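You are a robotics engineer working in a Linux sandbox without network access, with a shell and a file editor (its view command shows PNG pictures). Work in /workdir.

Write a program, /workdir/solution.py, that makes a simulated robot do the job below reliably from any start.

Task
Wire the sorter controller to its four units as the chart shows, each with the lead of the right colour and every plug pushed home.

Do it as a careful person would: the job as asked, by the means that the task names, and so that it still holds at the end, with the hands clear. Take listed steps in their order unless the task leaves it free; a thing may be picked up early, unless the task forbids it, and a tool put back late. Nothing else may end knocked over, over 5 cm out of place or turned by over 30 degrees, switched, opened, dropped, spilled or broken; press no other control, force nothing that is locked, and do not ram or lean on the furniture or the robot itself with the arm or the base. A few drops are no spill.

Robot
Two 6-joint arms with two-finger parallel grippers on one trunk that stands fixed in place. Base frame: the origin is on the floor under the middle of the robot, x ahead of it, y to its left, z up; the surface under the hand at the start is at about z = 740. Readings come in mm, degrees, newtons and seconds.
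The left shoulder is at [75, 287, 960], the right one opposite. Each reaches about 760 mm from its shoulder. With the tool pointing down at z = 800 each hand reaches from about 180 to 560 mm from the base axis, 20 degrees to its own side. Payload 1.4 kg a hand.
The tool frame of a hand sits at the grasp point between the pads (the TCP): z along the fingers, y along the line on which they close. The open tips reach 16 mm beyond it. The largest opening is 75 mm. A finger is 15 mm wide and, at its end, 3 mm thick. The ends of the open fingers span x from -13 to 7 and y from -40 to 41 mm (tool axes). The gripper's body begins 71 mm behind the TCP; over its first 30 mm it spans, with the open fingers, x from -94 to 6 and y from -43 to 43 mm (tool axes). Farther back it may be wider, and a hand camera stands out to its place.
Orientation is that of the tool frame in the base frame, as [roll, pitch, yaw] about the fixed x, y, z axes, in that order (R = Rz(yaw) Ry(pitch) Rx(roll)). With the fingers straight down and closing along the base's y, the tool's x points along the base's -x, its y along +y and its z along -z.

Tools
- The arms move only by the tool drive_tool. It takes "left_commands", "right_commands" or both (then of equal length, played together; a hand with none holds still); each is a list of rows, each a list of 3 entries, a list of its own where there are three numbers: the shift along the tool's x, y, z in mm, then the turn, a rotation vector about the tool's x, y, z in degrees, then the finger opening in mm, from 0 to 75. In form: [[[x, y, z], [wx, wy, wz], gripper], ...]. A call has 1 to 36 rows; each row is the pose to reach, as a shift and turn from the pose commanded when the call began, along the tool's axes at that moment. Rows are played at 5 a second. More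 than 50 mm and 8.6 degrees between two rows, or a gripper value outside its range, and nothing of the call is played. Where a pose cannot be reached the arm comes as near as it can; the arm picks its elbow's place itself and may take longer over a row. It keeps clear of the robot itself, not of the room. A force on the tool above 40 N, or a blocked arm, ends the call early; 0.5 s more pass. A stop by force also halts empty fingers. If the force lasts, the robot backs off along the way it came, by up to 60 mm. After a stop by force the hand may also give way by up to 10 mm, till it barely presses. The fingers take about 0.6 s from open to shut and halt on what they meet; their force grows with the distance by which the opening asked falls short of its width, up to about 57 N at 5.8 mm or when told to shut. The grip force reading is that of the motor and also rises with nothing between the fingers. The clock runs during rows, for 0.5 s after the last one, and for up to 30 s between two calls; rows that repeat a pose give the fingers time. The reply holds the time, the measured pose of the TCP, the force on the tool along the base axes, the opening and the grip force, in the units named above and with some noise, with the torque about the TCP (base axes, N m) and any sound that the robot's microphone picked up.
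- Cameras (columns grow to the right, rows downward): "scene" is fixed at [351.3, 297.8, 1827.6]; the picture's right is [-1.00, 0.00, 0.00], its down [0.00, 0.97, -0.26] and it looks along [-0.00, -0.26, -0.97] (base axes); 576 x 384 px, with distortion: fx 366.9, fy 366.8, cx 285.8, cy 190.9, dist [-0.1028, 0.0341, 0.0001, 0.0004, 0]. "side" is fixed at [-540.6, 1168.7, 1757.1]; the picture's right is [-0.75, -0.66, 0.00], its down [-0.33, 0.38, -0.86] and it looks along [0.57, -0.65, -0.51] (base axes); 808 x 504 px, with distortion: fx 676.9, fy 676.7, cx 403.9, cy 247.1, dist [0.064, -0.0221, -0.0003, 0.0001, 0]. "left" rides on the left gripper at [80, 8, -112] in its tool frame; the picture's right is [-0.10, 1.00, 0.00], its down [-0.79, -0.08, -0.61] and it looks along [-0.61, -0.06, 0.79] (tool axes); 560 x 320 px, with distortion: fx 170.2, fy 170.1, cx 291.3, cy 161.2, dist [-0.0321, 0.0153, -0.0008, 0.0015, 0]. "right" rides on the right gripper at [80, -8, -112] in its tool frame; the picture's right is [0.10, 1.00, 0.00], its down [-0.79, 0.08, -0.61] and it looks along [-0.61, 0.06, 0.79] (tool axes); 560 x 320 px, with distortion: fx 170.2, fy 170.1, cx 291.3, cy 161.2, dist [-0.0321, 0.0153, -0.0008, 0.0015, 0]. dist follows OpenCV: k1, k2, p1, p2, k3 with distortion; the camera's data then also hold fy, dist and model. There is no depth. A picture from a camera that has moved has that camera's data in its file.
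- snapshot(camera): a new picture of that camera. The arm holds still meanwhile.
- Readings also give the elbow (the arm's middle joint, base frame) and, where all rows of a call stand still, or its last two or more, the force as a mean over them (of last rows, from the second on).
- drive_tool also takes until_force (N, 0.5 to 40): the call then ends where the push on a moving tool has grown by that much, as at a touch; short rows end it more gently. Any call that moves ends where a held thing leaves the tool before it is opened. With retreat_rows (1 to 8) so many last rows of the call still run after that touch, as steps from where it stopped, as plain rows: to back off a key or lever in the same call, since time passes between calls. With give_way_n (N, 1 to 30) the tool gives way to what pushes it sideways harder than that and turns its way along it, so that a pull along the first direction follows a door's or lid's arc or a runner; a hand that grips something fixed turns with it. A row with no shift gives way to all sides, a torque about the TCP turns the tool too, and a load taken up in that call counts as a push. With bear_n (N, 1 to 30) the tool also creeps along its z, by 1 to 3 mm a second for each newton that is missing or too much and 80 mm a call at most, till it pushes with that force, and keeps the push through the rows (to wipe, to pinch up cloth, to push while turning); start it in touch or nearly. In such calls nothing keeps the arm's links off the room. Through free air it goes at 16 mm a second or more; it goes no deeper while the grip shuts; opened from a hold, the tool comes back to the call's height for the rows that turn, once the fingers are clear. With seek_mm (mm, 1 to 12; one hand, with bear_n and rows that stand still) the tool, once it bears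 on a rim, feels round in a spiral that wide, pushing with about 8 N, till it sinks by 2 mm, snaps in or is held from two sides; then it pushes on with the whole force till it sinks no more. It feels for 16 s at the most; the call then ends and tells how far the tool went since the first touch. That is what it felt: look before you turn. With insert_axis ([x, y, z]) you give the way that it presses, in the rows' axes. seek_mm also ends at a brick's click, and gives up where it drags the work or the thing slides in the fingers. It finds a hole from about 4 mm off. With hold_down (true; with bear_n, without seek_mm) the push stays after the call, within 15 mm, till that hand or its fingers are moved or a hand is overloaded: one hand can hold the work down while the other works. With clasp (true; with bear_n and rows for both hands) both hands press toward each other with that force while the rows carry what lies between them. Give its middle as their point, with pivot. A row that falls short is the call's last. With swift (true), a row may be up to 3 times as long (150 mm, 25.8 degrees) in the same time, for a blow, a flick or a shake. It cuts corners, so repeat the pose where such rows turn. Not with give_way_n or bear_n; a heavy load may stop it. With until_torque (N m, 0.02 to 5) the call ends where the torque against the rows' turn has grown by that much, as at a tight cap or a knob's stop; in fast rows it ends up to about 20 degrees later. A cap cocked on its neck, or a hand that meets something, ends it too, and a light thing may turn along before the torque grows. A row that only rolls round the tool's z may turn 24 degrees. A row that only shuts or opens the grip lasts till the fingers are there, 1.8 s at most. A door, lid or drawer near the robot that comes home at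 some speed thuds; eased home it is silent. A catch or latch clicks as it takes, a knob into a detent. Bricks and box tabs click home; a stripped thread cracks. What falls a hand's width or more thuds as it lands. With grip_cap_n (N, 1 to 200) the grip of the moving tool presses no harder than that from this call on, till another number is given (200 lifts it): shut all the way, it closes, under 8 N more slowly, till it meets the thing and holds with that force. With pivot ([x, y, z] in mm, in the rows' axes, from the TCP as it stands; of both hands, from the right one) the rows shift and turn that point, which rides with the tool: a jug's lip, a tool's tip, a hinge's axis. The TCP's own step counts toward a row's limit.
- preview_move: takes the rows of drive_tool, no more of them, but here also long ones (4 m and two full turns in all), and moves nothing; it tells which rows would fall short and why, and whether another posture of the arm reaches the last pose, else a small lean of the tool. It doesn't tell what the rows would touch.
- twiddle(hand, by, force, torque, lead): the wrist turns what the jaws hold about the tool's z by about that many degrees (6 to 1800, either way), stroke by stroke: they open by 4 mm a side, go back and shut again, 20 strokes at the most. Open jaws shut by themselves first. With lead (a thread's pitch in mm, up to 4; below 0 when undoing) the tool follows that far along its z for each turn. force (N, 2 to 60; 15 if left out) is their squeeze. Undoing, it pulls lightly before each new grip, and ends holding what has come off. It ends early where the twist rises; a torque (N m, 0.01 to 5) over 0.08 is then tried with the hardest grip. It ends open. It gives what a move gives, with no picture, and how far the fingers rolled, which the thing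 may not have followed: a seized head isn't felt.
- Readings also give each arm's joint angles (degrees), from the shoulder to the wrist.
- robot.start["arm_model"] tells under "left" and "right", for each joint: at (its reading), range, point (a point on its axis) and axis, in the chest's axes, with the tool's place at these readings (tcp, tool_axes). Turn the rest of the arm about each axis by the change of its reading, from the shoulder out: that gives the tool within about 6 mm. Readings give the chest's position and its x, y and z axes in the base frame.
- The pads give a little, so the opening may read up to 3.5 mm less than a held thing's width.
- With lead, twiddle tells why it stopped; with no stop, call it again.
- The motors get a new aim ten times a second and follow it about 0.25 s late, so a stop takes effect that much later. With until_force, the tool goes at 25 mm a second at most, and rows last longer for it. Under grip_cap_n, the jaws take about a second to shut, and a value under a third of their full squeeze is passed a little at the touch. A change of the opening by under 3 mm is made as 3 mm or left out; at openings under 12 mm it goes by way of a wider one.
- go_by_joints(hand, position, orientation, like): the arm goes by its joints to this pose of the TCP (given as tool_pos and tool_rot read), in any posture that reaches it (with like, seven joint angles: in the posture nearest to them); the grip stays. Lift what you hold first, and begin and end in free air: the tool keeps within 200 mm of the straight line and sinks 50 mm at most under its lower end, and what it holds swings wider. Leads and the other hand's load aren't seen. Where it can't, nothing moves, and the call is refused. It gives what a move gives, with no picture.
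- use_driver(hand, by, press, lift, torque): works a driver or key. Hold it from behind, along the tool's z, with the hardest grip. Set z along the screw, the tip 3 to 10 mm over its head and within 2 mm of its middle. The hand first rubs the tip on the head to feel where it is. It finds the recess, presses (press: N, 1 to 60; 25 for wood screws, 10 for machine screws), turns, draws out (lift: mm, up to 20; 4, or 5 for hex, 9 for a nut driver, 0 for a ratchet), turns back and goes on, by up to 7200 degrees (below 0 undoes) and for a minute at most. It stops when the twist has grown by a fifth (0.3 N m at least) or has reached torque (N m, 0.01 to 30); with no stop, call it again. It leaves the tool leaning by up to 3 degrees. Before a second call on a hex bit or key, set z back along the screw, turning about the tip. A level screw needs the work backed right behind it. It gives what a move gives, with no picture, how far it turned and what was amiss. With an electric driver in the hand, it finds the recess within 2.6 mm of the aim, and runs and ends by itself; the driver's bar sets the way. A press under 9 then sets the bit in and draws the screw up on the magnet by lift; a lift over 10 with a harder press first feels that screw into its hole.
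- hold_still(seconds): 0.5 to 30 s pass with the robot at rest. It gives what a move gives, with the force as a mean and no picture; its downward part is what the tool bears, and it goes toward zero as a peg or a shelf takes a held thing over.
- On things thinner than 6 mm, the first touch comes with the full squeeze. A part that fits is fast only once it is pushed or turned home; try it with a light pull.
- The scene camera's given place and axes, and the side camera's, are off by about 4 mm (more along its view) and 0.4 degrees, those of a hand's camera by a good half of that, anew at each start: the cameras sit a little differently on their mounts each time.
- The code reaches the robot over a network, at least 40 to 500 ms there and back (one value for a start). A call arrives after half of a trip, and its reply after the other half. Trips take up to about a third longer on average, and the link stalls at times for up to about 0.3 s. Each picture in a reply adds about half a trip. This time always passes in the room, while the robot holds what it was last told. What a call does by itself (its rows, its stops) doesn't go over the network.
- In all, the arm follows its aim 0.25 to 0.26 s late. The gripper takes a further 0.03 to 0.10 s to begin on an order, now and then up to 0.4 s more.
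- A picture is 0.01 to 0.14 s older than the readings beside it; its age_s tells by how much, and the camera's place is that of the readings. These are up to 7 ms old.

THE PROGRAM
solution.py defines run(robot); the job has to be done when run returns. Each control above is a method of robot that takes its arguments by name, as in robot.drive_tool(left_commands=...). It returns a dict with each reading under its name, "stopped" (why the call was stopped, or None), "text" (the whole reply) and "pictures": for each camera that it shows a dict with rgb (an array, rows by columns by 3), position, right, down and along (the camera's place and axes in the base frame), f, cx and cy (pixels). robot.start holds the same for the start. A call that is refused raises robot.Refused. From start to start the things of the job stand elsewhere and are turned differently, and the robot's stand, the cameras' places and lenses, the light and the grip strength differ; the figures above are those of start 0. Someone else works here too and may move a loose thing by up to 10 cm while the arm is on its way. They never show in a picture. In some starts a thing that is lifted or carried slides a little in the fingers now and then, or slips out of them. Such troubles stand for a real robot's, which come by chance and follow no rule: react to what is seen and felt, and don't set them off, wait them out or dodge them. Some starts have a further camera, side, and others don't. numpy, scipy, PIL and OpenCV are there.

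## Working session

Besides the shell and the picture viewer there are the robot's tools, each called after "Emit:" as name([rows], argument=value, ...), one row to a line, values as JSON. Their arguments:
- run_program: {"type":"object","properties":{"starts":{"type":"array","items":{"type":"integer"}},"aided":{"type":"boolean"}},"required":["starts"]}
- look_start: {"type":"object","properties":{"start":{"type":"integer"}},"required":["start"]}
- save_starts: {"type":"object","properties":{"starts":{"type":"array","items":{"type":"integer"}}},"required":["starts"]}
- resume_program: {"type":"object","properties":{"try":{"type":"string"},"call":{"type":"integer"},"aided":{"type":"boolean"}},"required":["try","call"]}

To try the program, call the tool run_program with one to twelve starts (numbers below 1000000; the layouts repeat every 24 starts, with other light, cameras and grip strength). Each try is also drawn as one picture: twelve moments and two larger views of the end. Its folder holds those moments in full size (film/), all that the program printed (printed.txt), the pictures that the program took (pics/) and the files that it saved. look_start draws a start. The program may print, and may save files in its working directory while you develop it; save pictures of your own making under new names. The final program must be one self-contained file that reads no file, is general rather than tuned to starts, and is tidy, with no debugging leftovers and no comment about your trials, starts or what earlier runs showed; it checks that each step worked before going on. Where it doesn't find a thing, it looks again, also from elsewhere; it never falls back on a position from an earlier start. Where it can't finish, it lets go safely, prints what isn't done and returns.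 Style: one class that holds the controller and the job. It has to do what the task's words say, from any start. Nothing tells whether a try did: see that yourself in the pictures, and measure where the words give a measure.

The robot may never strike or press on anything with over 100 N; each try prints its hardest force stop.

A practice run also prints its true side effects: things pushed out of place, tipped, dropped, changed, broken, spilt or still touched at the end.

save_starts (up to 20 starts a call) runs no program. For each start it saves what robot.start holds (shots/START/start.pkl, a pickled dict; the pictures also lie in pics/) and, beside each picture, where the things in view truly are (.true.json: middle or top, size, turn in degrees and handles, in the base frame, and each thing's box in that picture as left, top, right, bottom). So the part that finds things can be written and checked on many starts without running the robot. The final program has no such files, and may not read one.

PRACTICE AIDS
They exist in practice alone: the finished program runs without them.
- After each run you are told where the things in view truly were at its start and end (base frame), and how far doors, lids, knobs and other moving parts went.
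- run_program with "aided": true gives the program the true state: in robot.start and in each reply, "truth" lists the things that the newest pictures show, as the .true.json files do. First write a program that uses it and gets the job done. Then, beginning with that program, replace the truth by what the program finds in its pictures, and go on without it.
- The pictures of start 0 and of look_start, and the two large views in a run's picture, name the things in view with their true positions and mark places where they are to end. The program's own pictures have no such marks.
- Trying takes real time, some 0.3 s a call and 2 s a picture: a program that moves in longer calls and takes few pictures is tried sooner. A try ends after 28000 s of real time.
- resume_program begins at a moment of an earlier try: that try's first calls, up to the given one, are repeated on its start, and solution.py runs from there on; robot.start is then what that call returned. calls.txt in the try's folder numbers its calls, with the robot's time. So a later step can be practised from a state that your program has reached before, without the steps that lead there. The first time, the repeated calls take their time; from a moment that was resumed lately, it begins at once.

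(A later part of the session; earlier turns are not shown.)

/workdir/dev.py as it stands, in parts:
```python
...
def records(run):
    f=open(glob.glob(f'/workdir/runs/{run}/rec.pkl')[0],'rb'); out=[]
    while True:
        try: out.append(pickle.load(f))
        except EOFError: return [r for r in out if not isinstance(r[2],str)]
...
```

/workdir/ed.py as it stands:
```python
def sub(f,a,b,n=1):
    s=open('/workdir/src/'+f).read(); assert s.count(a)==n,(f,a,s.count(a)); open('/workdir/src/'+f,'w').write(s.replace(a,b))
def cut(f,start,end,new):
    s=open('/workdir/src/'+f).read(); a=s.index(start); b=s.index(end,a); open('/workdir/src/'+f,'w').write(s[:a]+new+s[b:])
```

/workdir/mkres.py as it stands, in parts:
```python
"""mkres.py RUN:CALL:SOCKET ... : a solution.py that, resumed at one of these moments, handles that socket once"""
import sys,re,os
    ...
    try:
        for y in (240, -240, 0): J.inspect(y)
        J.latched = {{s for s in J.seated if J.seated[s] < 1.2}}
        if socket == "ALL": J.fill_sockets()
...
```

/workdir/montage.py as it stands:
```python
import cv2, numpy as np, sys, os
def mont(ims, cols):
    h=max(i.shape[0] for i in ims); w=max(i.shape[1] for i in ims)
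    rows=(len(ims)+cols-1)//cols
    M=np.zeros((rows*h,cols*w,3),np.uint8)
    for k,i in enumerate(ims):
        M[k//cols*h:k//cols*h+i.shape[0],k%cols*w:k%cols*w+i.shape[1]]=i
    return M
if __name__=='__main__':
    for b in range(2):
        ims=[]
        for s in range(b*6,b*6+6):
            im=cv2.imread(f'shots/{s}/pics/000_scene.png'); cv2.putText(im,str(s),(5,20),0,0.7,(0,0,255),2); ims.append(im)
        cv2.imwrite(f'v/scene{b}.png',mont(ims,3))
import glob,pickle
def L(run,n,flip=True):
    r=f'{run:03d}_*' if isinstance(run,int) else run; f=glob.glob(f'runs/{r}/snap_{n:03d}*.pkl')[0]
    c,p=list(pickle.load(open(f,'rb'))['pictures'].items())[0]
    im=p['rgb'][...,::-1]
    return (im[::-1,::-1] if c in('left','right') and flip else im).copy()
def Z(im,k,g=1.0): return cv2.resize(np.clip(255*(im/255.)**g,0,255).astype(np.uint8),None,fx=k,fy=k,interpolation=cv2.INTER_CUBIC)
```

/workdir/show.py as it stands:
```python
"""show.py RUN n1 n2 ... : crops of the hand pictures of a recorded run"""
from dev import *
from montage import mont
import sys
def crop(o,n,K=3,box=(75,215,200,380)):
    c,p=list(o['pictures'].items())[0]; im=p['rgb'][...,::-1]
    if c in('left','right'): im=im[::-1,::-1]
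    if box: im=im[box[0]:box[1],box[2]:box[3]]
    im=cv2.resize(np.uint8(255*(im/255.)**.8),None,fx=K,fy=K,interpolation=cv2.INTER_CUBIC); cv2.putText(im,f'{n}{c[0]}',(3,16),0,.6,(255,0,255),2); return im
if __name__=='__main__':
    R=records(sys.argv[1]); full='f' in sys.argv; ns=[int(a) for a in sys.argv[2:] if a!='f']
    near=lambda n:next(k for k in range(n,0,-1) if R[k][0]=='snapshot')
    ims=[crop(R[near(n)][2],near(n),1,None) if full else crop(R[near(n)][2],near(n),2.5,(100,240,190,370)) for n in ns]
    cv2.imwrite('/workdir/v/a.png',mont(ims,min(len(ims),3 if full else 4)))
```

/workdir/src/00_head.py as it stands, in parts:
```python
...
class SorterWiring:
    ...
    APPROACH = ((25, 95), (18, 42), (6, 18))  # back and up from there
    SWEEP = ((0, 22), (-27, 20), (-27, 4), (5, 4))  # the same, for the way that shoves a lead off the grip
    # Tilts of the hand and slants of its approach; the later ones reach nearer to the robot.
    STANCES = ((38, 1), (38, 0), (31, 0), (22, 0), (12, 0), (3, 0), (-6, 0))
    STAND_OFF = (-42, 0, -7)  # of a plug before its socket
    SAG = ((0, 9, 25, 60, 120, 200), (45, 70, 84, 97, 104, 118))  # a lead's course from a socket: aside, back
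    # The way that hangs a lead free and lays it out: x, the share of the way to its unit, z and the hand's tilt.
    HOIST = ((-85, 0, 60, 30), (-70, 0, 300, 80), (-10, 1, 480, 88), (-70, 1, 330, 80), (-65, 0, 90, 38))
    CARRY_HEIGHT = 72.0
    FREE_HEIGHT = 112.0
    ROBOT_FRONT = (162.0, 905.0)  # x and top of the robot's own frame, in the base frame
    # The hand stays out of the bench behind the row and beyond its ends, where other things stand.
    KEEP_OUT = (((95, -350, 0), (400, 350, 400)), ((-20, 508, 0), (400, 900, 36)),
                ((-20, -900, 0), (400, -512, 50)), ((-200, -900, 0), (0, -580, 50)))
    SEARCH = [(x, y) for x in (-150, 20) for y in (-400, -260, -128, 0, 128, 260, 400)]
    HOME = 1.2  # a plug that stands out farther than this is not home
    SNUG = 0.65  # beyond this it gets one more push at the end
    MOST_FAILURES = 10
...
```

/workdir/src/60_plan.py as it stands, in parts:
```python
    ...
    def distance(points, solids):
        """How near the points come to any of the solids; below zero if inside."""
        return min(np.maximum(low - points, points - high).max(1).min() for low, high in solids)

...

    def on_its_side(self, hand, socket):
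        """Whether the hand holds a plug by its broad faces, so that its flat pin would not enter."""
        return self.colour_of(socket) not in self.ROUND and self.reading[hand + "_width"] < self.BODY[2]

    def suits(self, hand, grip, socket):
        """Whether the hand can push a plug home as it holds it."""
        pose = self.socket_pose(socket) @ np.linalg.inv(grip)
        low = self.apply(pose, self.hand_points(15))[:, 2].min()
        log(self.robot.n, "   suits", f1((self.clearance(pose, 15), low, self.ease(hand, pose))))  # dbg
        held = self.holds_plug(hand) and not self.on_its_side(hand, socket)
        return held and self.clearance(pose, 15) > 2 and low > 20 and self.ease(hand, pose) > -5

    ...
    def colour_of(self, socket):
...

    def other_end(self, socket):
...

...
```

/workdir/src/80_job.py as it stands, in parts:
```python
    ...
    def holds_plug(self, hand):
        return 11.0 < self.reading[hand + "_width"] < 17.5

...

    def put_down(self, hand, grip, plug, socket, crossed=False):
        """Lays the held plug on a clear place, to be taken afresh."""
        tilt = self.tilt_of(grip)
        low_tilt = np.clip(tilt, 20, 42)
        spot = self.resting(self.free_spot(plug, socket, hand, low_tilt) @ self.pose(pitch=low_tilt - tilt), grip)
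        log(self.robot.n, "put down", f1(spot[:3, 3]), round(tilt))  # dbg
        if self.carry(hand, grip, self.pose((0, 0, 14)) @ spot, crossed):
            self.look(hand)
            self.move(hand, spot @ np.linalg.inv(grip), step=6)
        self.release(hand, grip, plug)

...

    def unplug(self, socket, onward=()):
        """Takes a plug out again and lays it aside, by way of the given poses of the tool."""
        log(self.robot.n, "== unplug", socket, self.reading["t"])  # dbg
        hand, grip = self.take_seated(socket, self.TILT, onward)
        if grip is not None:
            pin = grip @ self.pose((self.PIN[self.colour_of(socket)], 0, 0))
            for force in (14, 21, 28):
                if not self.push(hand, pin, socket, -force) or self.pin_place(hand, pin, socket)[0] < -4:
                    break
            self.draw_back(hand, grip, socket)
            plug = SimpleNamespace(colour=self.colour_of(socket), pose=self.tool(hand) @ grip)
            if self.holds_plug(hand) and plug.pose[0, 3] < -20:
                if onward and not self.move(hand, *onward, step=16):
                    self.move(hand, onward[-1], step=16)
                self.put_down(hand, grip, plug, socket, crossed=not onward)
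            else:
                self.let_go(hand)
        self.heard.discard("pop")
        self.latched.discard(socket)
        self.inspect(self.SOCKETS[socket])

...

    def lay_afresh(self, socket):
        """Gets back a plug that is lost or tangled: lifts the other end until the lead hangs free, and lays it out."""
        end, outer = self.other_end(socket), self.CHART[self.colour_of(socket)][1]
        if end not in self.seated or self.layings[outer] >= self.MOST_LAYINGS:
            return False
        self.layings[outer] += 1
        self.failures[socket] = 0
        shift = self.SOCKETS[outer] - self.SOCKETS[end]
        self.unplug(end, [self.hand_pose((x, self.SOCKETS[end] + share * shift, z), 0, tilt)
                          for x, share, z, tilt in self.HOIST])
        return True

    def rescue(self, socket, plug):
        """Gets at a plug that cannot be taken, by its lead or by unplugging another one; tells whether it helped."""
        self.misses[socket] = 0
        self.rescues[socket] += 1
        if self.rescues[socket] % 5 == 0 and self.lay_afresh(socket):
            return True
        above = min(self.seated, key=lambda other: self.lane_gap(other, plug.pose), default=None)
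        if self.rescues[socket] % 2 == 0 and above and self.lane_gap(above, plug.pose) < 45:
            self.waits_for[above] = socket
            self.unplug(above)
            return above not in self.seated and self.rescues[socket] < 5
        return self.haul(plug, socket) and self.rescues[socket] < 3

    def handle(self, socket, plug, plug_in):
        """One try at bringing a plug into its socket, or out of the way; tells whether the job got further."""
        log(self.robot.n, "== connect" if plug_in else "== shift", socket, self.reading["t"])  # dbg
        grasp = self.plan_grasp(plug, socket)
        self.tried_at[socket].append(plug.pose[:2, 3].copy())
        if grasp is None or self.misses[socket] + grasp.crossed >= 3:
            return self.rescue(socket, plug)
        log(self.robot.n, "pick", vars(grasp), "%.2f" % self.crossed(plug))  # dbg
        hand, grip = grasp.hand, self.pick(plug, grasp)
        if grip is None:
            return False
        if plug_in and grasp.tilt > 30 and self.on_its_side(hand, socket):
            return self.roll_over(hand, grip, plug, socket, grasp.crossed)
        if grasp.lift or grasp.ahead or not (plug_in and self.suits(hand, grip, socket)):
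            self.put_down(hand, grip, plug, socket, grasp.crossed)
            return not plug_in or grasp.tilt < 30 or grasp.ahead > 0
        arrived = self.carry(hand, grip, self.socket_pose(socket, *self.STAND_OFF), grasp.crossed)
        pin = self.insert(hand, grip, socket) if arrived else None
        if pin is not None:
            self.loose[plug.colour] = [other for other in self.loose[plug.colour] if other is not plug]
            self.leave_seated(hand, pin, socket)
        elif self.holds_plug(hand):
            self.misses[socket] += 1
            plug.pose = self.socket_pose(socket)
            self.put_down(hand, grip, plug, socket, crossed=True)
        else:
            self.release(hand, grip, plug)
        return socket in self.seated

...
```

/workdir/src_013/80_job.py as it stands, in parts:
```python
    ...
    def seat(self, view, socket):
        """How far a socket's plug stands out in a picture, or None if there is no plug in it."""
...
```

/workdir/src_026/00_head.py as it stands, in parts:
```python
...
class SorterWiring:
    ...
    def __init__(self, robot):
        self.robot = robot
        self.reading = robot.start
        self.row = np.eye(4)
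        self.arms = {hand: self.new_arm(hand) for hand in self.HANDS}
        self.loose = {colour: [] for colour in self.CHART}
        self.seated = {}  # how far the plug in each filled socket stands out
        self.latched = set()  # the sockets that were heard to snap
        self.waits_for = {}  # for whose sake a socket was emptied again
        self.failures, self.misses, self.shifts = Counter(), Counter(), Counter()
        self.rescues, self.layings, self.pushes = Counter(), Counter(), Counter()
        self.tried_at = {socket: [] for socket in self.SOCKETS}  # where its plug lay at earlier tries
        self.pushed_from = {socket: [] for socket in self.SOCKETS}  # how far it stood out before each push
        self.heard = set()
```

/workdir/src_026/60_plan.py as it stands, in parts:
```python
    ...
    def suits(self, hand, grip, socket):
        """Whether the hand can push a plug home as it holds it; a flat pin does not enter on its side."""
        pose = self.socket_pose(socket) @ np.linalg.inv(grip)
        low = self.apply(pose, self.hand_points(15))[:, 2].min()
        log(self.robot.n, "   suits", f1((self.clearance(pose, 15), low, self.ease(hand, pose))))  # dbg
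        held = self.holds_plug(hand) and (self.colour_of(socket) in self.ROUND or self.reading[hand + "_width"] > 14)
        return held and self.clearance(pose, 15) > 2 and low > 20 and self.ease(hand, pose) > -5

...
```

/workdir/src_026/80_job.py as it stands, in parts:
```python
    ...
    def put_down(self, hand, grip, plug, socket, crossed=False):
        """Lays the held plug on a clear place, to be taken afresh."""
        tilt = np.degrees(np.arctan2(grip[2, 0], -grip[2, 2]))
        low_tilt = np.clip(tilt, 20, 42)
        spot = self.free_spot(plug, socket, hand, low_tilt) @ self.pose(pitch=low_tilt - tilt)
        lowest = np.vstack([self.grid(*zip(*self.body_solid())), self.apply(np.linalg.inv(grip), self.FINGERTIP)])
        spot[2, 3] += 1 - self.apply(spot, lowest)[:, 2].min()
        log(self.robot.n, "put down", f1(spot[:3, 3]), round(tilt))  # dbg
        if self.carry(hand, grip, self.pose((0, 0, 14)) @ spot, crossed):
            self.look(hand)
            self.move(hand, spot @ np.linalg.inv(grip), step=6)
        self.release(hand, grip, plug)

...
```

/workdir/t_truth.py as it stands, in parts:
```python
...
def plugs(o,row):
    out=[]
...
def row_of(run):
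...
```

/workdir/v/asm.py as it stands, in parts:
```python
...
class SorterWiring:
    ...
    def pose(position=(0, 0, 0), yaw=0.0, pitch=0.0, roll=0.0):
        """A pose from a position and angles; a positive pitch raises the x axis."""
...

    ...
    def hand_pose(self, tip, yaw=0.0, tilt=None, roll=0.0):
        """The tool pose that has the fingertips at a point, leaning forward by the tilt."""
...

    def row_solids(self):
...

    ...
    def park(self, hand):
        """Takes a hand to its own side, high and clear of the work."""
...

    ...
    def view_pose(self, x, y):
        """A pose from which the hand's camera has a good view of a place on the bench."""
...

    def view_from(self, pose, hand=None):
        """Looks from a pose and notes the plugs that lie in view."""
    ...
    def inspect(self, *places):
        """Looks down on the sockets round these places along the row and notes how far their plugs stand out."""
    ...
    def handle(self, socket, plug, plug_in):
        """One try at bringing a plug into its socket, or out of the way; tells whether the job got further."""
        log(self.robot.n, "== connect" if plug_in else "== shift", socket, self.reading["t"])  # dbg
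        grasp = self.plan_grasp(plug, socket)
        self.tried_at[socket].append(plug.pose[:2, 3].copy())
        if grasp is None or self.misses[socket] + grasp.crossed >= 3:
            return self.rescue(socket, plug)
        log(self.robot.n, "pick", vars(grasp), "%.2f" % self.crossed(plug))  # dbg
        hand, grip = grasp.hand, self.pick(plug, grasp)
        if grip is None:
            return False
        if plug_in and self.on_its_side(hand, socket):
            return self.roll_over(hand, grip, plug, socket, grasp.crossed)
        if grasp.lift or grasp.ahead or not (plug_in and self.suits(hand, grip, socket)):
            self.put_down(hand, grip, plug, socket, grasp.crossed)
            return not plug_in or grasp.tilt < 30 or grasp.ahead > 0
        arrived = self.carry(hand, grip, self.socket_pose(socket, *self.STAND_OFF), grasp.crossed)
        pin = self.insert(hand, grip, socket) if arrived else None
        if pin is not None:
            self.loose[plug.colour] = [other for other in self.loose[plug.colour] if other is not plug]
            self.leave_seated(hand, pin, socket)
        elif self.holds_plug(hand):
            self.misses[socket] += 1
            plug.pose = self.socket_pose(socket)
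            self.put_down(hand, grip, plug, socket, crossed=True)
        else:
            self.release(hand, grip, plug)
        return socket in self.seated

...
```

View /workdir/v/a.png

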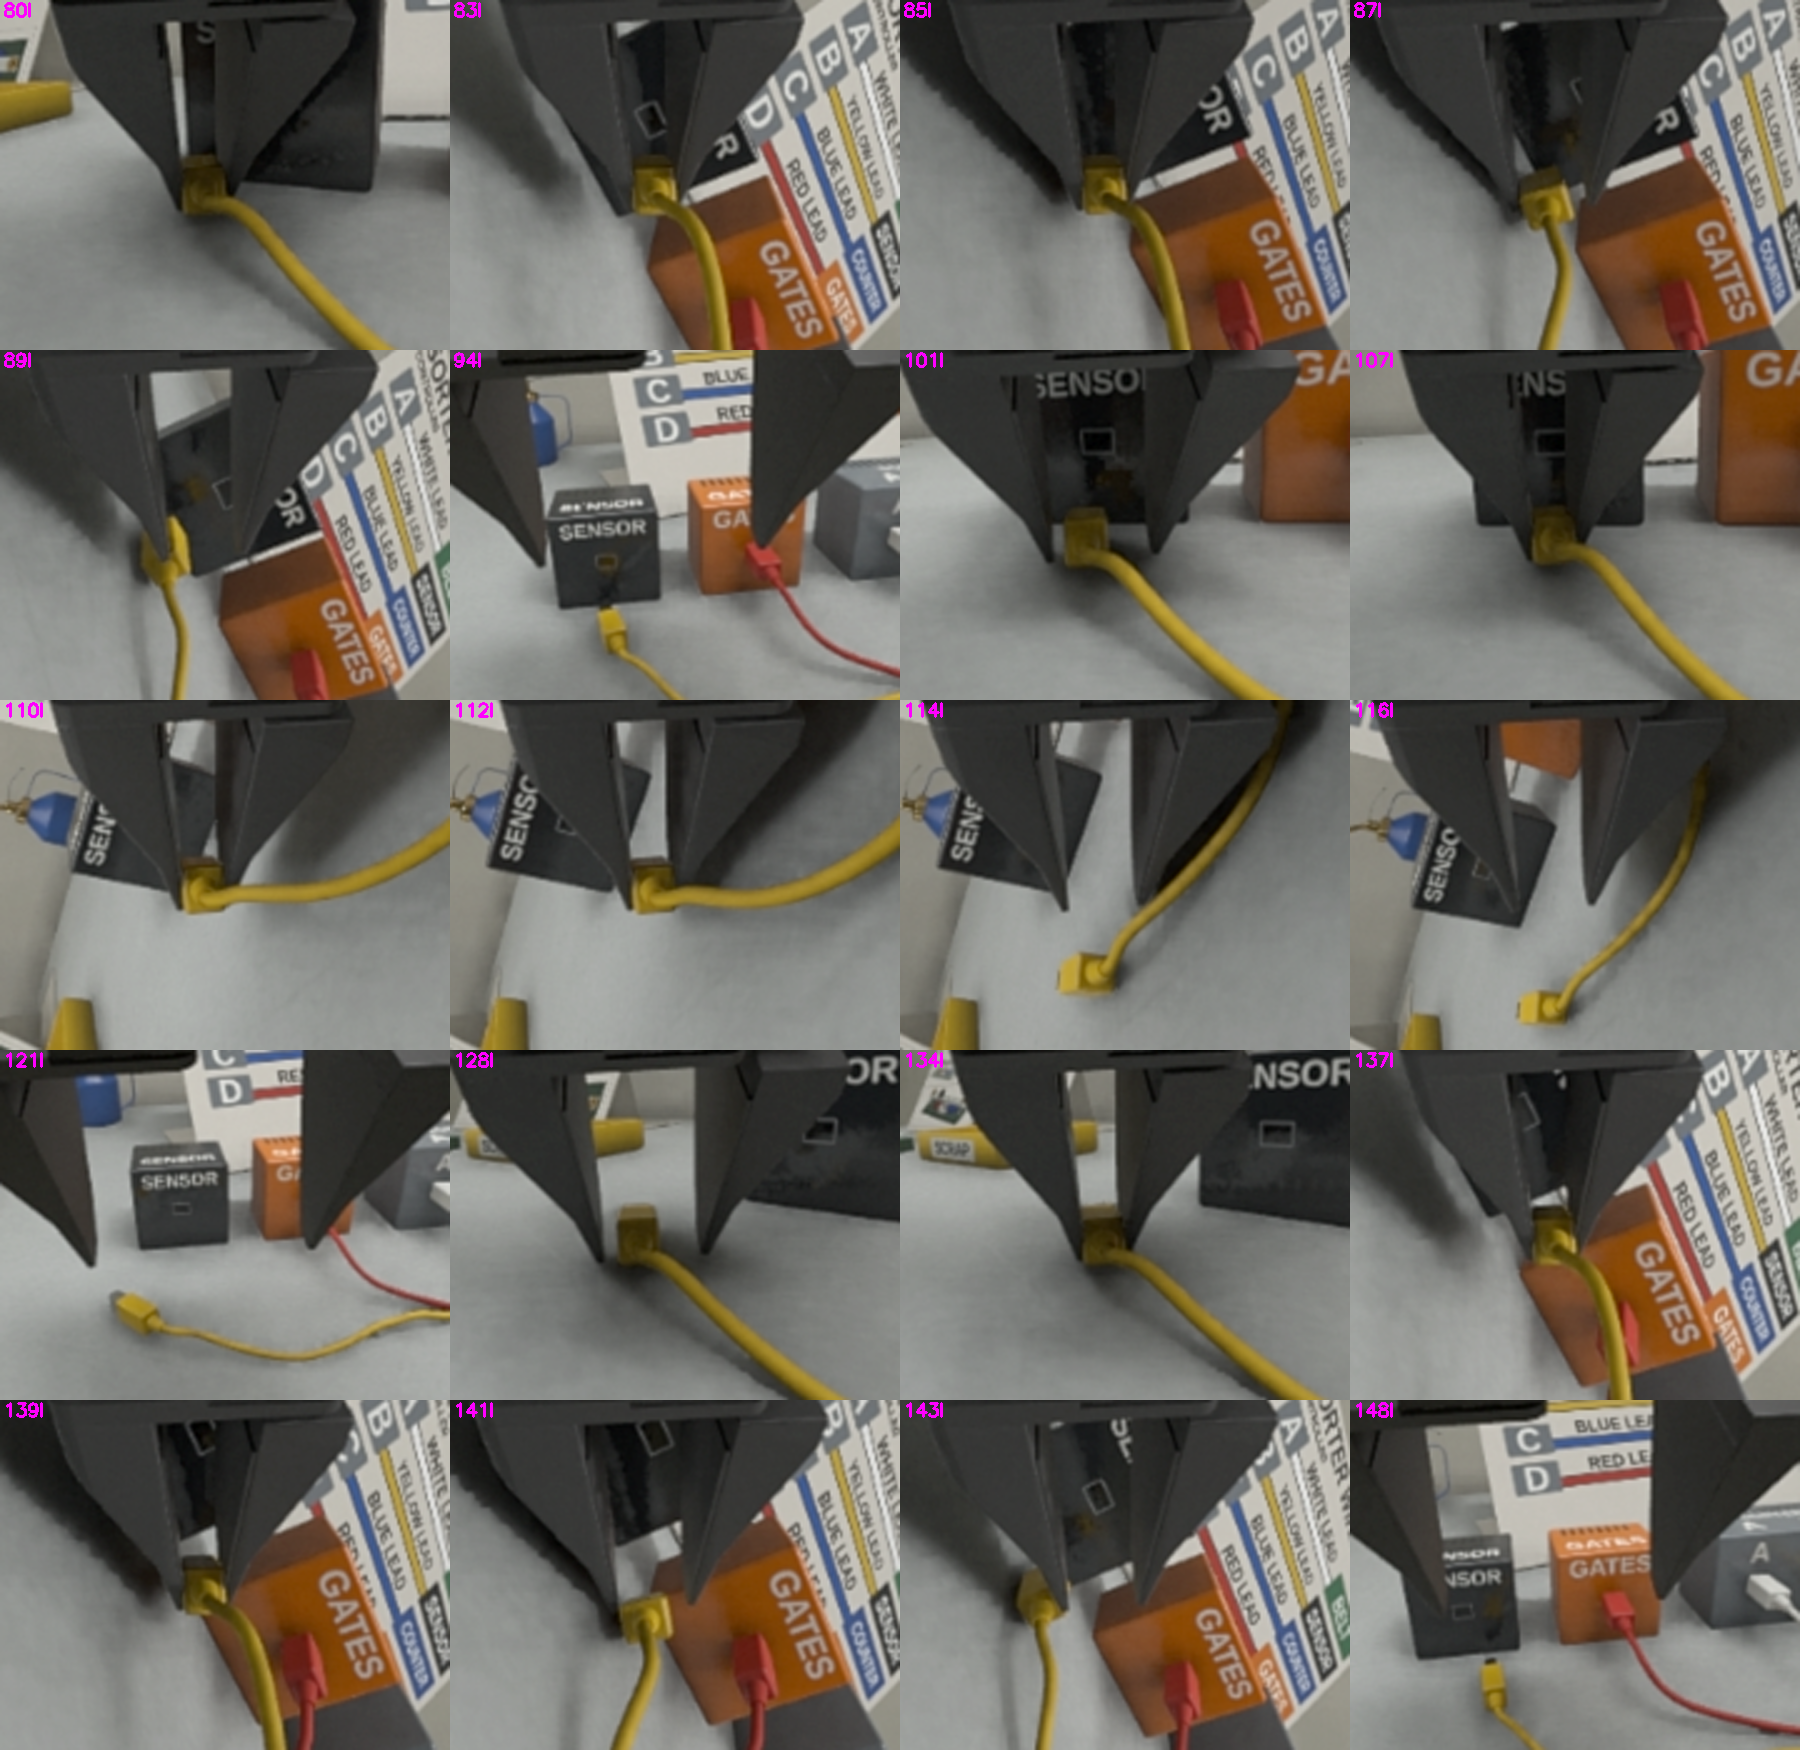

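```bash
cd /workdir && sed -n '/^186 == connect B/,/^218 ==/p' runs/058_start154/log.txt | cut -c1-170; grep -h -A14 "== connect [AB] " runs/056_start13[2-7]/log.txt | grep "feel 0" | head -12; python3 show.py 058_start154 186 191 193 199 201 204 215 218 282 295 297 300
```

```text
186 == connect B 912.8
186 pick {'hand': 'left', 'tilt': 38, 'slant': 1, 'opening': 34, 'ahead': 0, 'aside': 0, 'lift': 0, 'roll': 0, 'crossed': np.True_} 0.11
189    follow 0.76 [-59.0 33.1 11.1][-13.4 10.2 0.1]0.76 [-53.6 32.1 7.4][-12.6 1.8 0.7]0.81 1.91
191    follow 0.72 [-57.9 32.4 11.7][-12.0 10.6 -0.6]0.58 [-53.7 30.1 7.2][-14.8 -1.6 -0.3]0.66 1.64
193    miss [1.5 -3.1 6.6] [-2.8, 1.4, 2.8]
194    sweep 6.2
197    miss [-0.1 -0.0 2.0] [-1.8, 0.5, 1.3]
198    shut 15.0 57.1
199    grip [-0.1 -0.1 -0.0] [-0.2 0.5 -0.0] 0.42 tip [-21.7 1.7 -4.1] row 0.73
199    suits [5.3 33.5 58.9]
201    grip [-0.2 -0.0 0.4] [-0.4 0.5 -0.0] 0.52 tip [-21.6 1.9 -4.5] row 0.72
201    suits [4.7 33.3 58.4]
202    trim [-1.7 -0.3 0.9]
205    feel 0 [-0.9 0.4 1.3] [11.5 9.8 12.7]
206    feel 2.5 [11.5 9.8 12.7] [14.6 -11.0 8.7]
207    feel -2.5 [14.6 -11.0 8.7] [18.4 1.5 5.3]
208    push 22 0 [18.0 1.0 5.1] set()
209    feel 5 [18.0 1.0 5.1] [16.1 -2.2 5.2]
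210    push 22 0 [17.9 0.5 4.8] set()
211    push 27 0 [18.3 0.6 4.7] set()
216    seat A -0.3 0.87 1.00 row 0.79
216    seat B 2.2 0.23 -0.91 row 0.79
216    seat C 0.2 0.90 1.00 row 0.79
218 view left [-113.3 66.8 114.4] 0.84 y*1.9(-27,24,63,0) y*1.6(-3,233,59,0) r1.4(25,206,0,0)
218 == connect B 979.9
29    feel 0 [-0.5 0.1 -0.1] [1.9 1.4 1.4]
100    feel 0 [0.6 0.9 -2.0] [5.8 2.3 3.3]
75    feel 0 [0.2 0.3 -1.1] [4.2 1.8 1.2]
125    feel 0 [1.2 1.5 1.8] [2.0 0.5 1.2]
49    feel 0 [0.7 1.0 -1.0] [4.6 1.1 0.7]
72    feel 0 [0.5 0.1 0.6] [2.5 1.1 1.2]
109    feel 0 [-0.3 -0.7 0.6] [2.0 0.4 1.3]
132    feel 0 [0.9 1.2 -1.5] [4.1 1.2 1.0]
91    feel 0 [-0.1 -0.1 0.3] [2.1 1.6 1.9]
118    feel 0 [0.7 1.0 -0.0] [3.6 2.5 2.0]
45    feel 0 [-1.0 1.6 -0.7] [2.5 0.6 1.4]
70    feel 0 [1.0 0.2 -0.8] [4.6 1.8 1.8]
```

View /workdir/v/a.png

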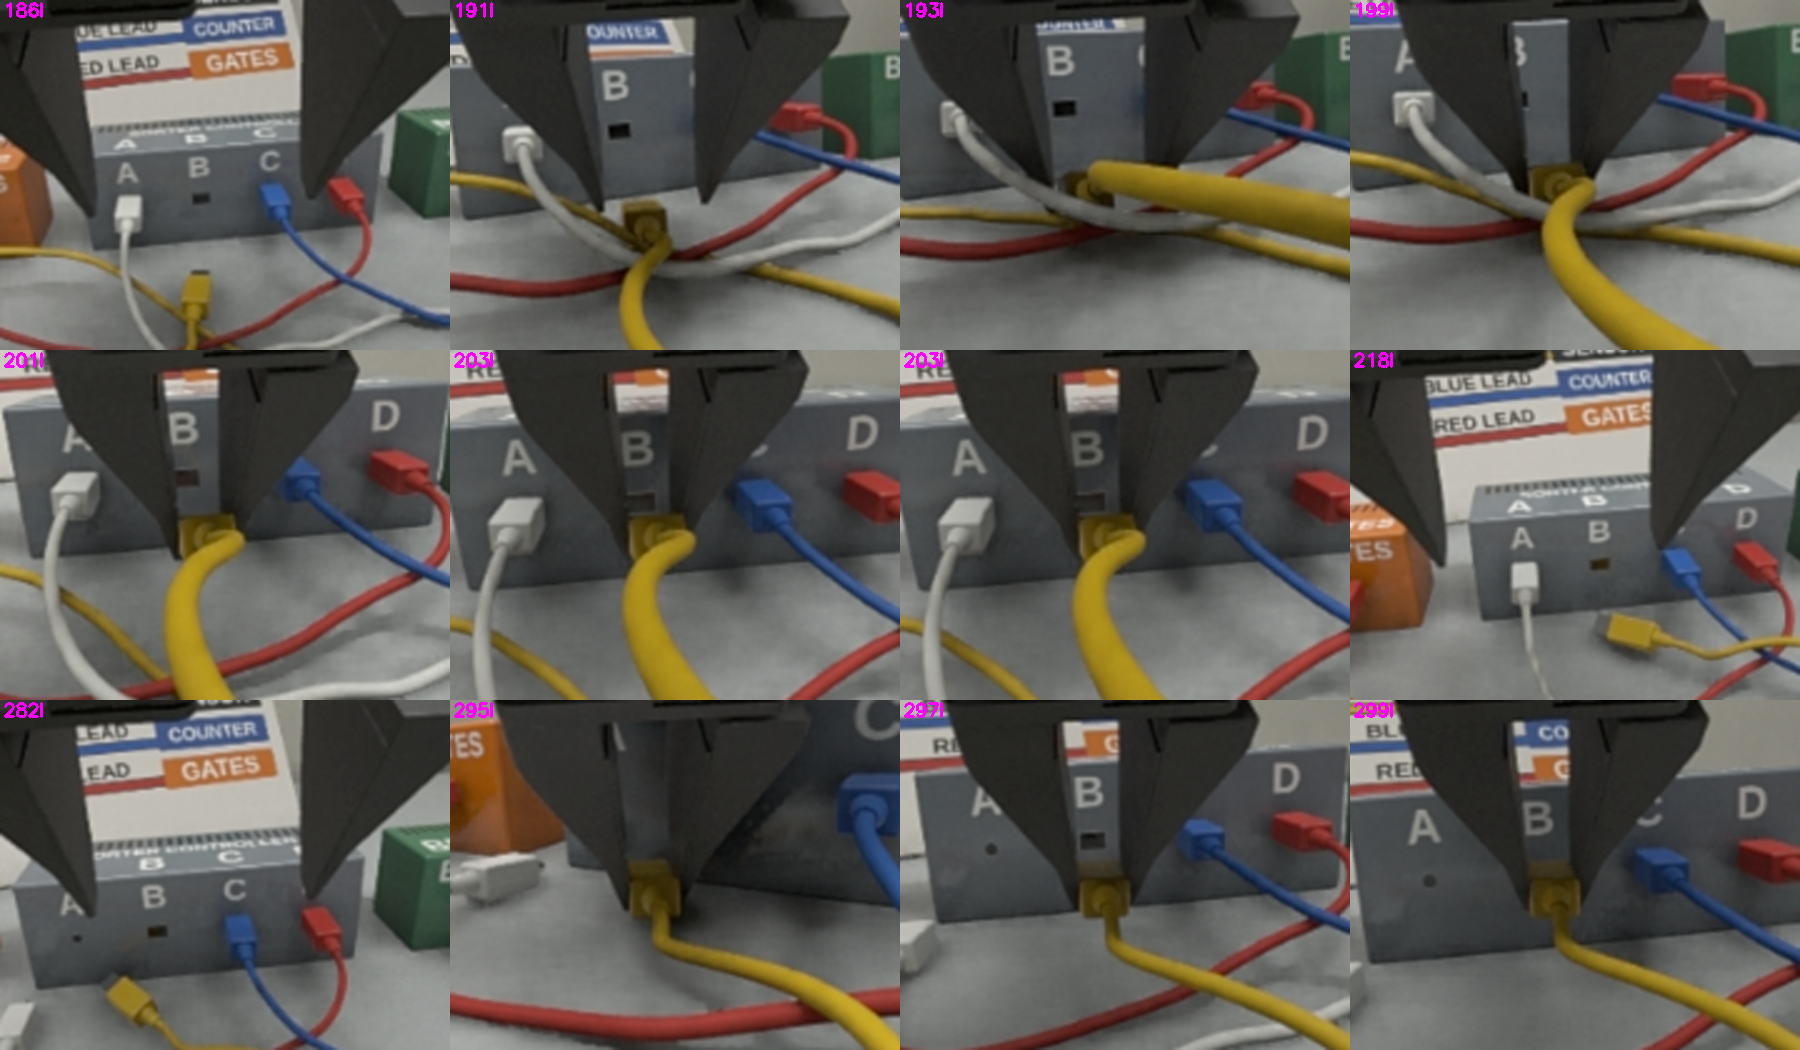

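```bash
cd /workdir && grep -h "feel" runs/05[256]_start*/log.txt | awk '{gsub(/[][]/,""); if ($3!=0 || $8>3.8 || $8<-3.8) print}' | head -40; grep -h "feel 0" runs/05[256]_start*/log.txt | wc -l; grep -n "STOP" runs/058_start154/log.txt; grep -h "feel" runs/05[34]_*/log.txt | head -20
```

```text
221    feel 0 0.1 -0.7 -1.4 5.1 4.4 4.0
222    feel 2.5 5.1 4.4 4.0 6.6 -1.6 3.3
175    feel 0 -0.4 0.9 -1.3 4.4 4.0 3.3
176    feel 2.5 4.4 4.0 3.3 5.6 -1.3 2.2
229    feel 0 0.7 0.8 -0.6 3.1 4.6 0.8
230    feel 2.5 3.1 4.6 0.8 3.9 -1.1 1.6
78    feel 2.5 2.0 3.8 0.2 3.3 -0.2 0.6
218    feel 0 0.8 0.0 -0.5 3.6 4.2 2.1
219    feel 2.5 3.6 4.2 2.1 4.4 -1.1 1.3
166    feel 0 1.5 1.5 0.8 5.2 4.7 2.3
167    feel 2.5 5.2 4.7 2.3 4.5 -2.2 1.1
155    feel 2.5 3.3 -1.0 2.3 3.2 -5.5 2.5
156    feel -2.5 3.2 -5.5 2.5 5.4 0.3 -1.0
224    feel 0 1.2 -0.3 0.5 5.2 8.4 3.0
225    feel 2.5 5.2 8.4 3.0 4.5 -6.3 0.4
226    feel -2.5 4.5 -6.3 0.4 6.6 1.2 0.3
180    feel 0 -0.1 0.2 -1.5 1.7 4.9 -0.1
181    feel 2.5 1.7 4.9 -0.1 1.8 -0.8 0.2
262    feel 0 0.7 -1.5 -0.1 2.6 4.6 1.2
263    feel 2.5 2.6 4.6 1.2 3.1 -0.9 1.2
131    feel 0 -2.9 0.8 -2.6 2.0 8.2 4.1
132    feel 2.5 2.0 8.2 4.1 1.8 -4.2 2.8
133    feel -2.5 1.8 -4.2 2.8 4.3 1.3 0.7
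183    feel 0 -0.8 -0.6 -1.3 3.8 4.7 3.0
184    feel 2.5 3.8 4.7 3.0 5.0 -1.4 3.0
233    feel 0 -0.6 -2.3 -0.4 0.8 3.9 1.2
234    feel 2.5 0.8 3.9 1.2 1.9 -1.8 2.7
230    feel 0 1.5 -0.3 1.5 3.9 3.9 1.1
231    feel 2.5 3.9 3.9 1.1 4.8 -0.2 1.9
182    feel 0 0.6 2.0 -0.4 5.0 10.6 3.9
183    feel 2.5 5.0 10.6 3.9 4.7 -2.7 -0.1
208    feel 0 0.7 -0.3 1.1 4.4 10.0 1.8
209    feel 2.5 4.4 10.0 1.8 4.2 -2.9 1.7
232    feel 0 1.1 1.6 -0.3 6.8 4.9 4.1
233    feel 2.5 6.8 4.9 4.1 7.0 -2.5 3.0
107    feel 0 -0.5 0.3 -0.5 1.6 3.9 0.1
108    feel 2.5 1.6 3.9 0.1 2.7 -0.5 0.4
213    feel 2.5 3.9 1.3 1.9 3.8 -2.7 1.9
196    feel 0 1.0 -0.1 -1.4 4.9 6.8 3.7
197    feel 2.5 4.9 6.8 3.7 5.0 -2.9 1.9
293
110    feel 0 [-0.4 0.1 0.5] [1.4 7.3 4.0]
111    feel 2.5 [1.4 7.3 4.0] [3.3 -9.1 6.2]
112    feel -2.5 [3.3 -9.1 6.2] [2.4 2.3 -1.6]
138    feel 0 [-12.0 -1.1 -6.0] [-11.9 9.4 -6.6]
139    feel 2.5 [-11.9 9.4 -6.6] [-11.5 -4.1 -1.2]
140    feel -2.5 [-11.5 -4.1 -1.2] [-10.3 0.9 -1.4]
58    feel 0 [-0.3 0.5 -1.3] [1.7 2.4 2.0]
99    feel 0 [1.2 0.7 -0.3] [2.8 4.4 3.3]
100    feel 2.5 [2.8 4.4 3.3] [3.0 -8.4 5.8]
101    feel -2.5 [3.0 -8.4 5.8] [4.0 3.0 1.5]
```

```bash
cd /workdir && sed -n 1,12p t_truth.py; python3 t_truth.py 040_start30 y 1 320 | cut -c1-1800; echo; python3 t_truth.py 058_start154 y 1 543 | cut -c1-2500
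```

```text
"""true plug places (front, heading, pitch; row frame) whenever they change"""
from dev import *
import sys
rows=pickle.load(open('v/rows.pkl','rb'))
def plugs(o,row):
    out=[]
    for t in o.get('truth',[]):
        if 'plug' in t['name']:
            c=t['name'].split()[0]; a=np.radians(t['yaw']+90); p=np.radians(t["tilt"]-90); d=np.array([np.cos(a)*np.cos(p),np.sin(a)*np.cos(p),np.sin(p)])
            f=np.array(t['centre'])-(row[0],row[1],740)+d*(28-(10 if c in('white','red') else 13))/2
            out.append((c,f,(t['yaw']+270)%360-180,t["tilt"]-90))
    return out
44 y(-99,284,7|34,0) ; 92 y(-87,276,7|30,0) ; 94 y(-83,272,7|25,0) ; 96 y(48,243,7|18,-16) ; 98 y(42,243,8|18,-19) ; 99 y(55,243,7|8,-21) ; 100 y(23,241,7|20,-14) ; 103 y(26,244,7|12,0) ; 117 y(28,245,7|9,0) ; 119 y(-46,235,9|-94,1) ; 120 y(-37,260,8|8,0) ; 121 y(-41,267,9|15,0) ; 165 y(-51,257,8|-128,0) ; 167 y(-58,298,32|137,-1) ; 169 y(-37,293,38|168,0) ; 171 y(-30,288,39|-180,0) ; 172 y(-27,292,41|-164,1) ; 173 y(-13,281,42|-29,0) ; 174 y(-27,293,37|177,0) ; 175 y(-13,283,44|-15,0) ; 176 y(-27,294,33|166,0) ; 177 y(-55,284,33|-119,0) ; 179 y(-34,298,38|124,-1) ; 181 y(-25,299,38|122,-1) ; 182 y(-27,300,40|152,-1) ; 183 y(-16,294,41|56,-1) ; 184 y(-26,299,36|147,-1) ; 185 y(-16,293,42|60,-1) ; 186 y(-26,300,34|144,-1) ; 187 y(-54,299,32|109,-1) ; 188 y(-43,328,24|118,-1) ; 190 y(-42,328,9|123,-1) ; 191 y(-28,332,8|43,0) ; 202 y(-25,333,9|55,-7) ; 204 y(-30,337,8|105,-1) ; 208 y(-27,337,8|92,-7) ; 210 y(-29,306,8|35,0) ; 212 y(-28,305,8|26,0) ; 214 y(-28,305,8|31,0) ; 216 y(-27,305,8|28,0) ; 220 y(-27,305,8|25,0) ; 256 y(-25,299,8|-26,0) ; 259 y(-13,304,10|14,0) ; 261 y(-7,301,10|75,-3) ; 263 y(-7,300,8|48,-2) ; 265 y(-9,300,8|55,-2) ; 266 y(-9,296,8|20,-2) ; 267 y(-9,291,8|22,-2) ; 271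 y(-22,293,10|69,-14) ; 273 y(-10,286,8|14,-2) ; 275 y(-9,288,8|20,-2) ; 276 y(-9,288,8|24,-1) ; 281 y(-21,290,10|65,-13) ; 282 y(-35,291,8|80,-4) ; 284 y(-43,290,11|97,-10) ; 285 y(-35,292,9|85,-4) ; 300 y(-30,292,9|83,-4) ; 302 y(-29,349,33|86,44) ; 304 y(-28,348,28|87,44) ; 305 y(-29,375,20|78,20) ; 306 y(-50,386,11|85,10) ; 316 y(-47,385,12|81,10) ; 318 y(-40,291,35|-1,10) ; 320 y(-17,291,42|0,15) ; 

32 y(-29,320,8|112,-3) ; 46 y(-29,320,8|118,-7) ; 79 y(-26,317,8|117,-7) ; 81 y(-40,278,51|80,-6) ; 82 y(-42,278,33|169,-14) ; 84 y(-40,274,12|168,-14) ; 86 y(-25,273,9|53,-11) ; 88 y(-33,298,8|101,-7) ; 106 y(-30,295,9|100,-9) ; 108 y(-96,298,53|87,-10) ; 109 y(-84,286,38|16,-18) ; 111 y(-81,285,17|16,-16) ; 113 y(-85,335,8|130,-6) ; 133 y(-80,334,8|145,-5) ; 135 y(-36,252,54|84,-4) ; 136 y(-40,251,33|170,-14) ; 138 y(-37,246,15|170,-13) ; 140 y(-27,236,9|29,-12) ; 142 y(-41,279,8|96,-6) ; 157 y(-42,276,8|103,-8) ; 159 y(-44,238,24|94,-7) ; 161 y(-41,238,12|96,-6) ; 162 y(-34,239,9|33,-9) ; 163 y(-58,287,8|105,-7) ; 174 y(-37,26,30|179,0) ; 175 y(-57,26,35|-179,2) ; 176 y(-5,238,10|60,-37) y(-24,256,469|-180,49) ; 177 y(-49,234,11|161,-31) y(-57,25,96|-180,2) ; 178 y(-46,230,11|-158,-28) y(-46,25,25|-180,2) ; 179 y(-46,230,11|-158,-28) y(-46,25,25|-180,2) ; 180 y(-46,229,12|-154,-27) y(-45,24,10|-180,2) ; 181 y(-46,229,12|-153,-27) y(-50,27,7|168,-9) ; 182 y(-46,229,12|-147,-27) y(-68,36,7|169,-9) ; 183 y(-46,229,12|-147,-27) y(-68,36,7|169,-9) ; 184 y(-46,229,12|-147,-27) y(-68,36,7|169,-9) ; 185 y(-46,229,12|-147,-27) y(-68,36,7|169,-9) ; 186 y(-46,229,12|-147,-27) y(-68,36,7|169,-9) ; 187 y(-46,229,12|-147,-27) y(-68,36,7|169,-9) ; 188 y(-46,229,12|-147,-27) y(-68,36,7|169,-9) ; 189 y(-46,229,12|-147,-27) y(-68,36,7|169,-9) ; 190 y(-46,229,12|-152,-27) y(-68,35,7|169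,-8) ; 191 y(-46,229,12|-153,-27) y(-68,35,7|169,-8) ; 192 y(-50,234,13|132,-32) y(-74,38,7|174,-16) ; 193 y(-49,234,13|132,-32) y(-74,38,7|174,-16) ; 194 y(-50,234,13|131,-32) y(-74,38,7|174,-16) ; 195 y(-42,227,11|-149,-26) y(-90,41,9|179,-16) ; 196 y(-45,229,12|-160,-27) y(-88,40,9|179,-14) ; 197 y(-45,229,12|-160,-27) y(-88,40,9|179,-14) ; 198 y(-44,229,12|-160,-27) y(-87,36,10|167,-11) ; 199 y(-44,229,12|-160,-27) y(-87,36,10|167,-11) ; 200 y(-46,232,11|174,-29) y(-76,24,35|-179,-21) ; 201 y(-46,232,11|174,-29) y(-76,24,34|-179,-21) ; 202 y(-46,233,11|164,-30) y(-52,24,39|-179,-21) ; 203 y(-46,233,11|164,-30) y(-52,24,39|-179,-21) ; 204 y(-46,233,11|164,-30) y(-43,25,39|-179,-21) ; 205 y(-46,233,11|164,-30) y(-31,33,49|-178,-18) ; 206 y(-46,233,11|164,-30) y(-27,14,46|-178,-19) ; 207 y(-47,235,11|150,-31) y(-25,25,42|-180,-19) ; 208 y(-47,235,11|150,-31) y(-25,25,42|-179,-21) ; 209 y(-47,235,11|150,-31) y(-25,24,42|-178,-21) ; 210 y(-47,235,11|150,-31) y(-25,24,42|-179,-21) ; 211 y(-47,235,11|150,-31) y(-25,24,42|-180,-21) ; 212 y(-47,235,11|150,-31) y(-25,25,41|-180,-21) ; 213 y(-22,2
```

```bash
cd /workdir && cat > t_flip.py <<'EOF'
from t_truth import *
import glob,os
for d in sorted(glob.glob('runs/0[345]*')):
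    run=os.path.basename(d)
    if not os.path.exists(d+'/rec.pkl'): continue
    try: R=records(run)
    except Exception as e: continue
    row=row_of(run); seat={}
    for n,(name,kw,o) in enumerate(R):
        if isinstance(o,str) or not isinstance(o,dict): continue
        for c,f,a,p in plugs(o,row):
            if abs(f[2]-38)<3 and abs(p)<5:
                for s,y in (('SENSOR',290),('GATES',185),('A',75),('B',25),('C',-25),('D',-75),('BELT',-185),('COUNTER',-290)):
                    if abs(f[1]-y)<3 and (abs(f[0])<1.5 or (abs(a)>170 and abs(f[0]+17)<4)): seat[s]=round(a)
    odd={s:a for s,a in seat.items() if abs(a)>20}
    if odd or 'start30' in run: print(run,len(seat),odd,seat.get('B'),flush=True)
EOF
timeout 550 python3 t_flip.py
```

```text
038_start30 7 {} -1
039_start30 4 {} -1
040_start30 8 {} 1
043_start30 4 {} 1
045_start30 4 {} 1
046_start30 4 {} 1
```

```bash
cd /workdir && python3 t_truth.py 058_start154 y 211 480 | tr ';' '\n' | awk 'NR<12 || NR%4==0' | cut -c1-70 | head -50
```

```text
211 y(-47,235,11|150,-31) y(-25,24,42|-180,-21) 
 212 y(-47,235,11|150,-31) y(-25,25,41|-180,-21) 
 213 y(-22,228,10|56,-40) y(-32,24,11|56,-10) 
 214 y(-22,228,10|56,-40) y(-32,24,11|56,-10) 
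 215 y(-22,228,10|56,-40) y(-32,24,11|56,-10) 
 216 y(-22,228,10|56,-40) y(-32,24,11|56,-10) 
 217 y(-22,228,10|56,-40) y(-32,24,11|56,-10) 
 218 y(-22,228,10|56,-40) y(-32,24,11|56,-10) 
 219 y(-22,228,10|56,-40) y(-32,24,11|56,-10) 
 220 y(-22,228,10|56,-40) y(-32,24,11|56,-10) 
 221 y(-22,228,10|56,-40) y(-32,24,11|56,-10) 
 222 y(-21,227,10|54,-40) y(-30,22,10|46,-5) 
 226 y(-20,227,10|54,-40) y(-26,15,7|41,0) 
 230 y(-20,227,10|54,-40) y(-25,15,7|41,0) 
 234 y(-20,227,10|54,-40) y(-26,15,7|40,0) 
 238 y(-20,227,10|54,-40) y(-25,15,7|40,0) 
 242 y(-20,227,10|54,-40) y(-27,17,9|41,-4) 
 246 y(-20,227,10|54,-40) y(-27,17,9|41,-4) 
 250 y(-20,227,10|54,-40) y(-27,17,9|41,-4) 
 254 y(-20,227,10|54,-39) y(-37,10,8|44,-8) 
 258 y(-17,226,10|51,-40) y(-18,51,9|39,0) 
 262 y(-17,226,10|51,-40) y(-18,51,9|39,0) 
 266 y(-17,226,10|51,-40) y(-18,51,9|39,0) 
 270 y(-17,226,10|51,-40) y(-18,51,9|39,0) 
 274 y(-17,226,10|51,-40) y(-18,51,9|39,0) 
 278 y(-16,225,10|52,-39) y(-18,52,9|39,0) 
 282 y(-16,225,10|52,-39) y(-18,52,9|39,0) 
 286 y(-16,225,10|52,-39) y(-18,52,9|39,0) 
 290 y(-16,225,10|52,-39) y(-18,52,9|39,0) 
 294 y(-16,225,10|51,-39) y(-17,51,8|35,-3) 
 298 y(-12,222,11|51,-38) y(-28,24,42|0,2) 
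 302 y(-12,221,11|50,-38) y(-14,19,45|1,2) 
 306 y(-12,221,11|50,-38) y(-13,26,40|-1,3) 
 310 y(-12,221,11|50,-38) y(-29,22,41|0,1) 
 314 y(-12,221,11|50,-38) y(-14,17,44|0,1) 
 318 y(-12,221,11|50,-38) y(-12,26,39|-1,2) 
 322 y(-12,221,11|50,-38) y(-0,25,38|0,0) 
 326 y(-12,221,11|50,-38) y(-0,25,38|0,0) 
 330 y(-12,221,11|50,-38) y(-0,25,38|0,0) 
 334 y(-12,221,11|50,-38) y(-0,25,38|0,0) 
 338 y(-12,221,11|50,-38) y(-0,25,38|0,0) 
 342 y(-12,221,11|50,-38) y(-0,25,38|0,0) 
 346 y(-12,221,11|50,-38) y(-0,25,38|0,0) 
 350 y(-12,221,11|50,-38) y(-0,25,38|0,0) 
 354 y(-12,221,11|50,-38) y(-0,25,38|0,0) 
 358 y(-12,221,11|50,-38) y(-0,25,38|0,0) 
 362 y(-12,221,11|48,-39) y(-0,25,38|0,0) 
 366 y(-12,221,11|48,-39) y(-0,25,38|0,0) 
 370 y(-12,221,10|50,-38) y(-0,25,38|0,0) 
 374 y(-12,220,10|50,-37) y(-0,25,38|0,0) 
```

```bash
cd /workdir && cp -r src src_026_tipping && cp src_026/*.py src/ && python3 - <<'EOF'
from ed import *
sub('00_head.py','''    CARRY_HEIGHT = 72.0
''','''    UNTWIST_HEIGHT = 30.0  # a plug that is let go this high can turn over as its lead wants
    CARRY_HEIGHT = 72.0
''')
sub('00_head.py','''        self.rescues, self.layings, self.pushes = Counter(), Counter(), Counter()
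''','''        self.rescues, self.layings, self.twists, self.pushes = Counter(), Counter(), Counter(), Counter()
''')
sub('60_plan.py','''        """Whether the hand can push a plug home as it holds it; a flat pin does not enter on its side."""''','''        """Whether the hand can push a plug home as it holds it."""''')
sub('60_plan.py','''        held = self.holds_plug(hand) and (self.colour_of(socket) in self.ROUND or self.reading[hand + "_width"] > 14)
''','''        held = self.holds_plug(hand) and not self.on_its_side(hand, socket)
''')
sub('60_plan.py','''    def suits(self''','''    def on_its_side(self, hand, socket):
        """Whether the hand holds a plug by its broad faces, so that its flat pin would not enter."""
        return self.colour_of(socket) not in self.ROUND and self.reading[hand + "_width"] < self.BODY[2]

    def suits(self''')
sub('80_job.py','''    def put_down(self, hand, grip, plug, socket, crossed=False):
        """Lays the held plug on a clear place, to be taken afresh."""''','''    def put_down(self, hand, grip, plug, socket, crossed=False, height=1.0):
        """Lays the held plug on a clear place, to be taken afresh."""''')
sub('80_job.py','''spot[2, 3] += 1 - self.apply''','''spot[2, 3] += height - self.apply''')
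sub('80_job.py','''    def unplug(self, socket, onward=()):''','''    def unplug(self, socket, onward=(), height=1.0):''')
sub('80_job.py','''self.put_down(hand, grip, plug, socket, crossed=not onward)''','''self.put_down(hand, grip, plug, socket, not onward, height)''')
cut('80_job.py','''    def lay_afresh(self''','''    def rescue(self''','''    def lay_afresh(self, socket, twisted=False):
        """Takes out the other end of a lead whose plug is lost, tangled or twisted; tells whether it could.

        A twisted lead is let go, so that it unwinds; any other is lifted until it hangs free, and laid out.
        """
        end, outer = self.other_end(socket), self.CHART[self.colour_of(socket)][1]
        if end not in self.seated or self.layings[outer] >= self.MOST_LAYINGS:
            return False
        self.layings[outer] += 1
        self.failures[socket] = self.misses[socket] = 0
        shift = self.SOCKETS[outer] - self.SOCKETS[end]
        if twisted:
            self.unplug(end, height=self.UNTWIST_HEIGHT)
        else:
            self.unplug(end, [self.hand_pose((x, self.SOCKETS[end] + share * shift, z), 0, tilt)
                              for x, share, z, tilt in self.HOIST])
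        return True

    def untwist(self, hand, grip, plug, socket, crossed):
        """Puts down a plug that is held on its side; if that keeps happening, its lead is twisted."""
        self.twists[socket] += 1
        self.put_down(hand, grip, plug, socket, crossed)
        return self.twists[socket] % 3 > 0 or self.lay_afresh(socket, twisted=True)

''')
sub('80_job.py','''        self.misses[socket] = 0
        self.rescues[socket] += 1
''','''        if self.distance(plug.pose[None, :3, 3], self.row_solids()) < -4:  # it may hang in its socket
            self.inspect(self.SOCKETS[socket])
            if socket in self.seated:
                return True
        self.misses[socket] = 0
        self.rescues[socket] += 1
''')
sub('80_job.py','''        if grasp.lift or grasp.ahead or not (plug_in''','''        if plug_in and self.on_its_side(hand, socket):
            return self.untwist(hand, grip, plug, socket, grasp.crossed)
        if grasp.lift or grasp.ahead or not (plug_in''')
s=open('mkres.py').read()
s=s.replace('''        for y in (240, -240, 0): J.inspect(y)
''','''        for h in J.HANDS: J.arms[h].adrift = True
        for h in J.HANDS: J.park(h)
        J.view_from(J.view_pose(-90, 300), "left")
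        for y in (240, 30, -240, 0): J.inspect(y)
''')
open('mkres.py','w').write(s)
EOF
python3 mkres.py 057_start154:351:ALL
```

```text
1757 lines
[(617.6, [483.0, 4.6], 'ALL')]
```

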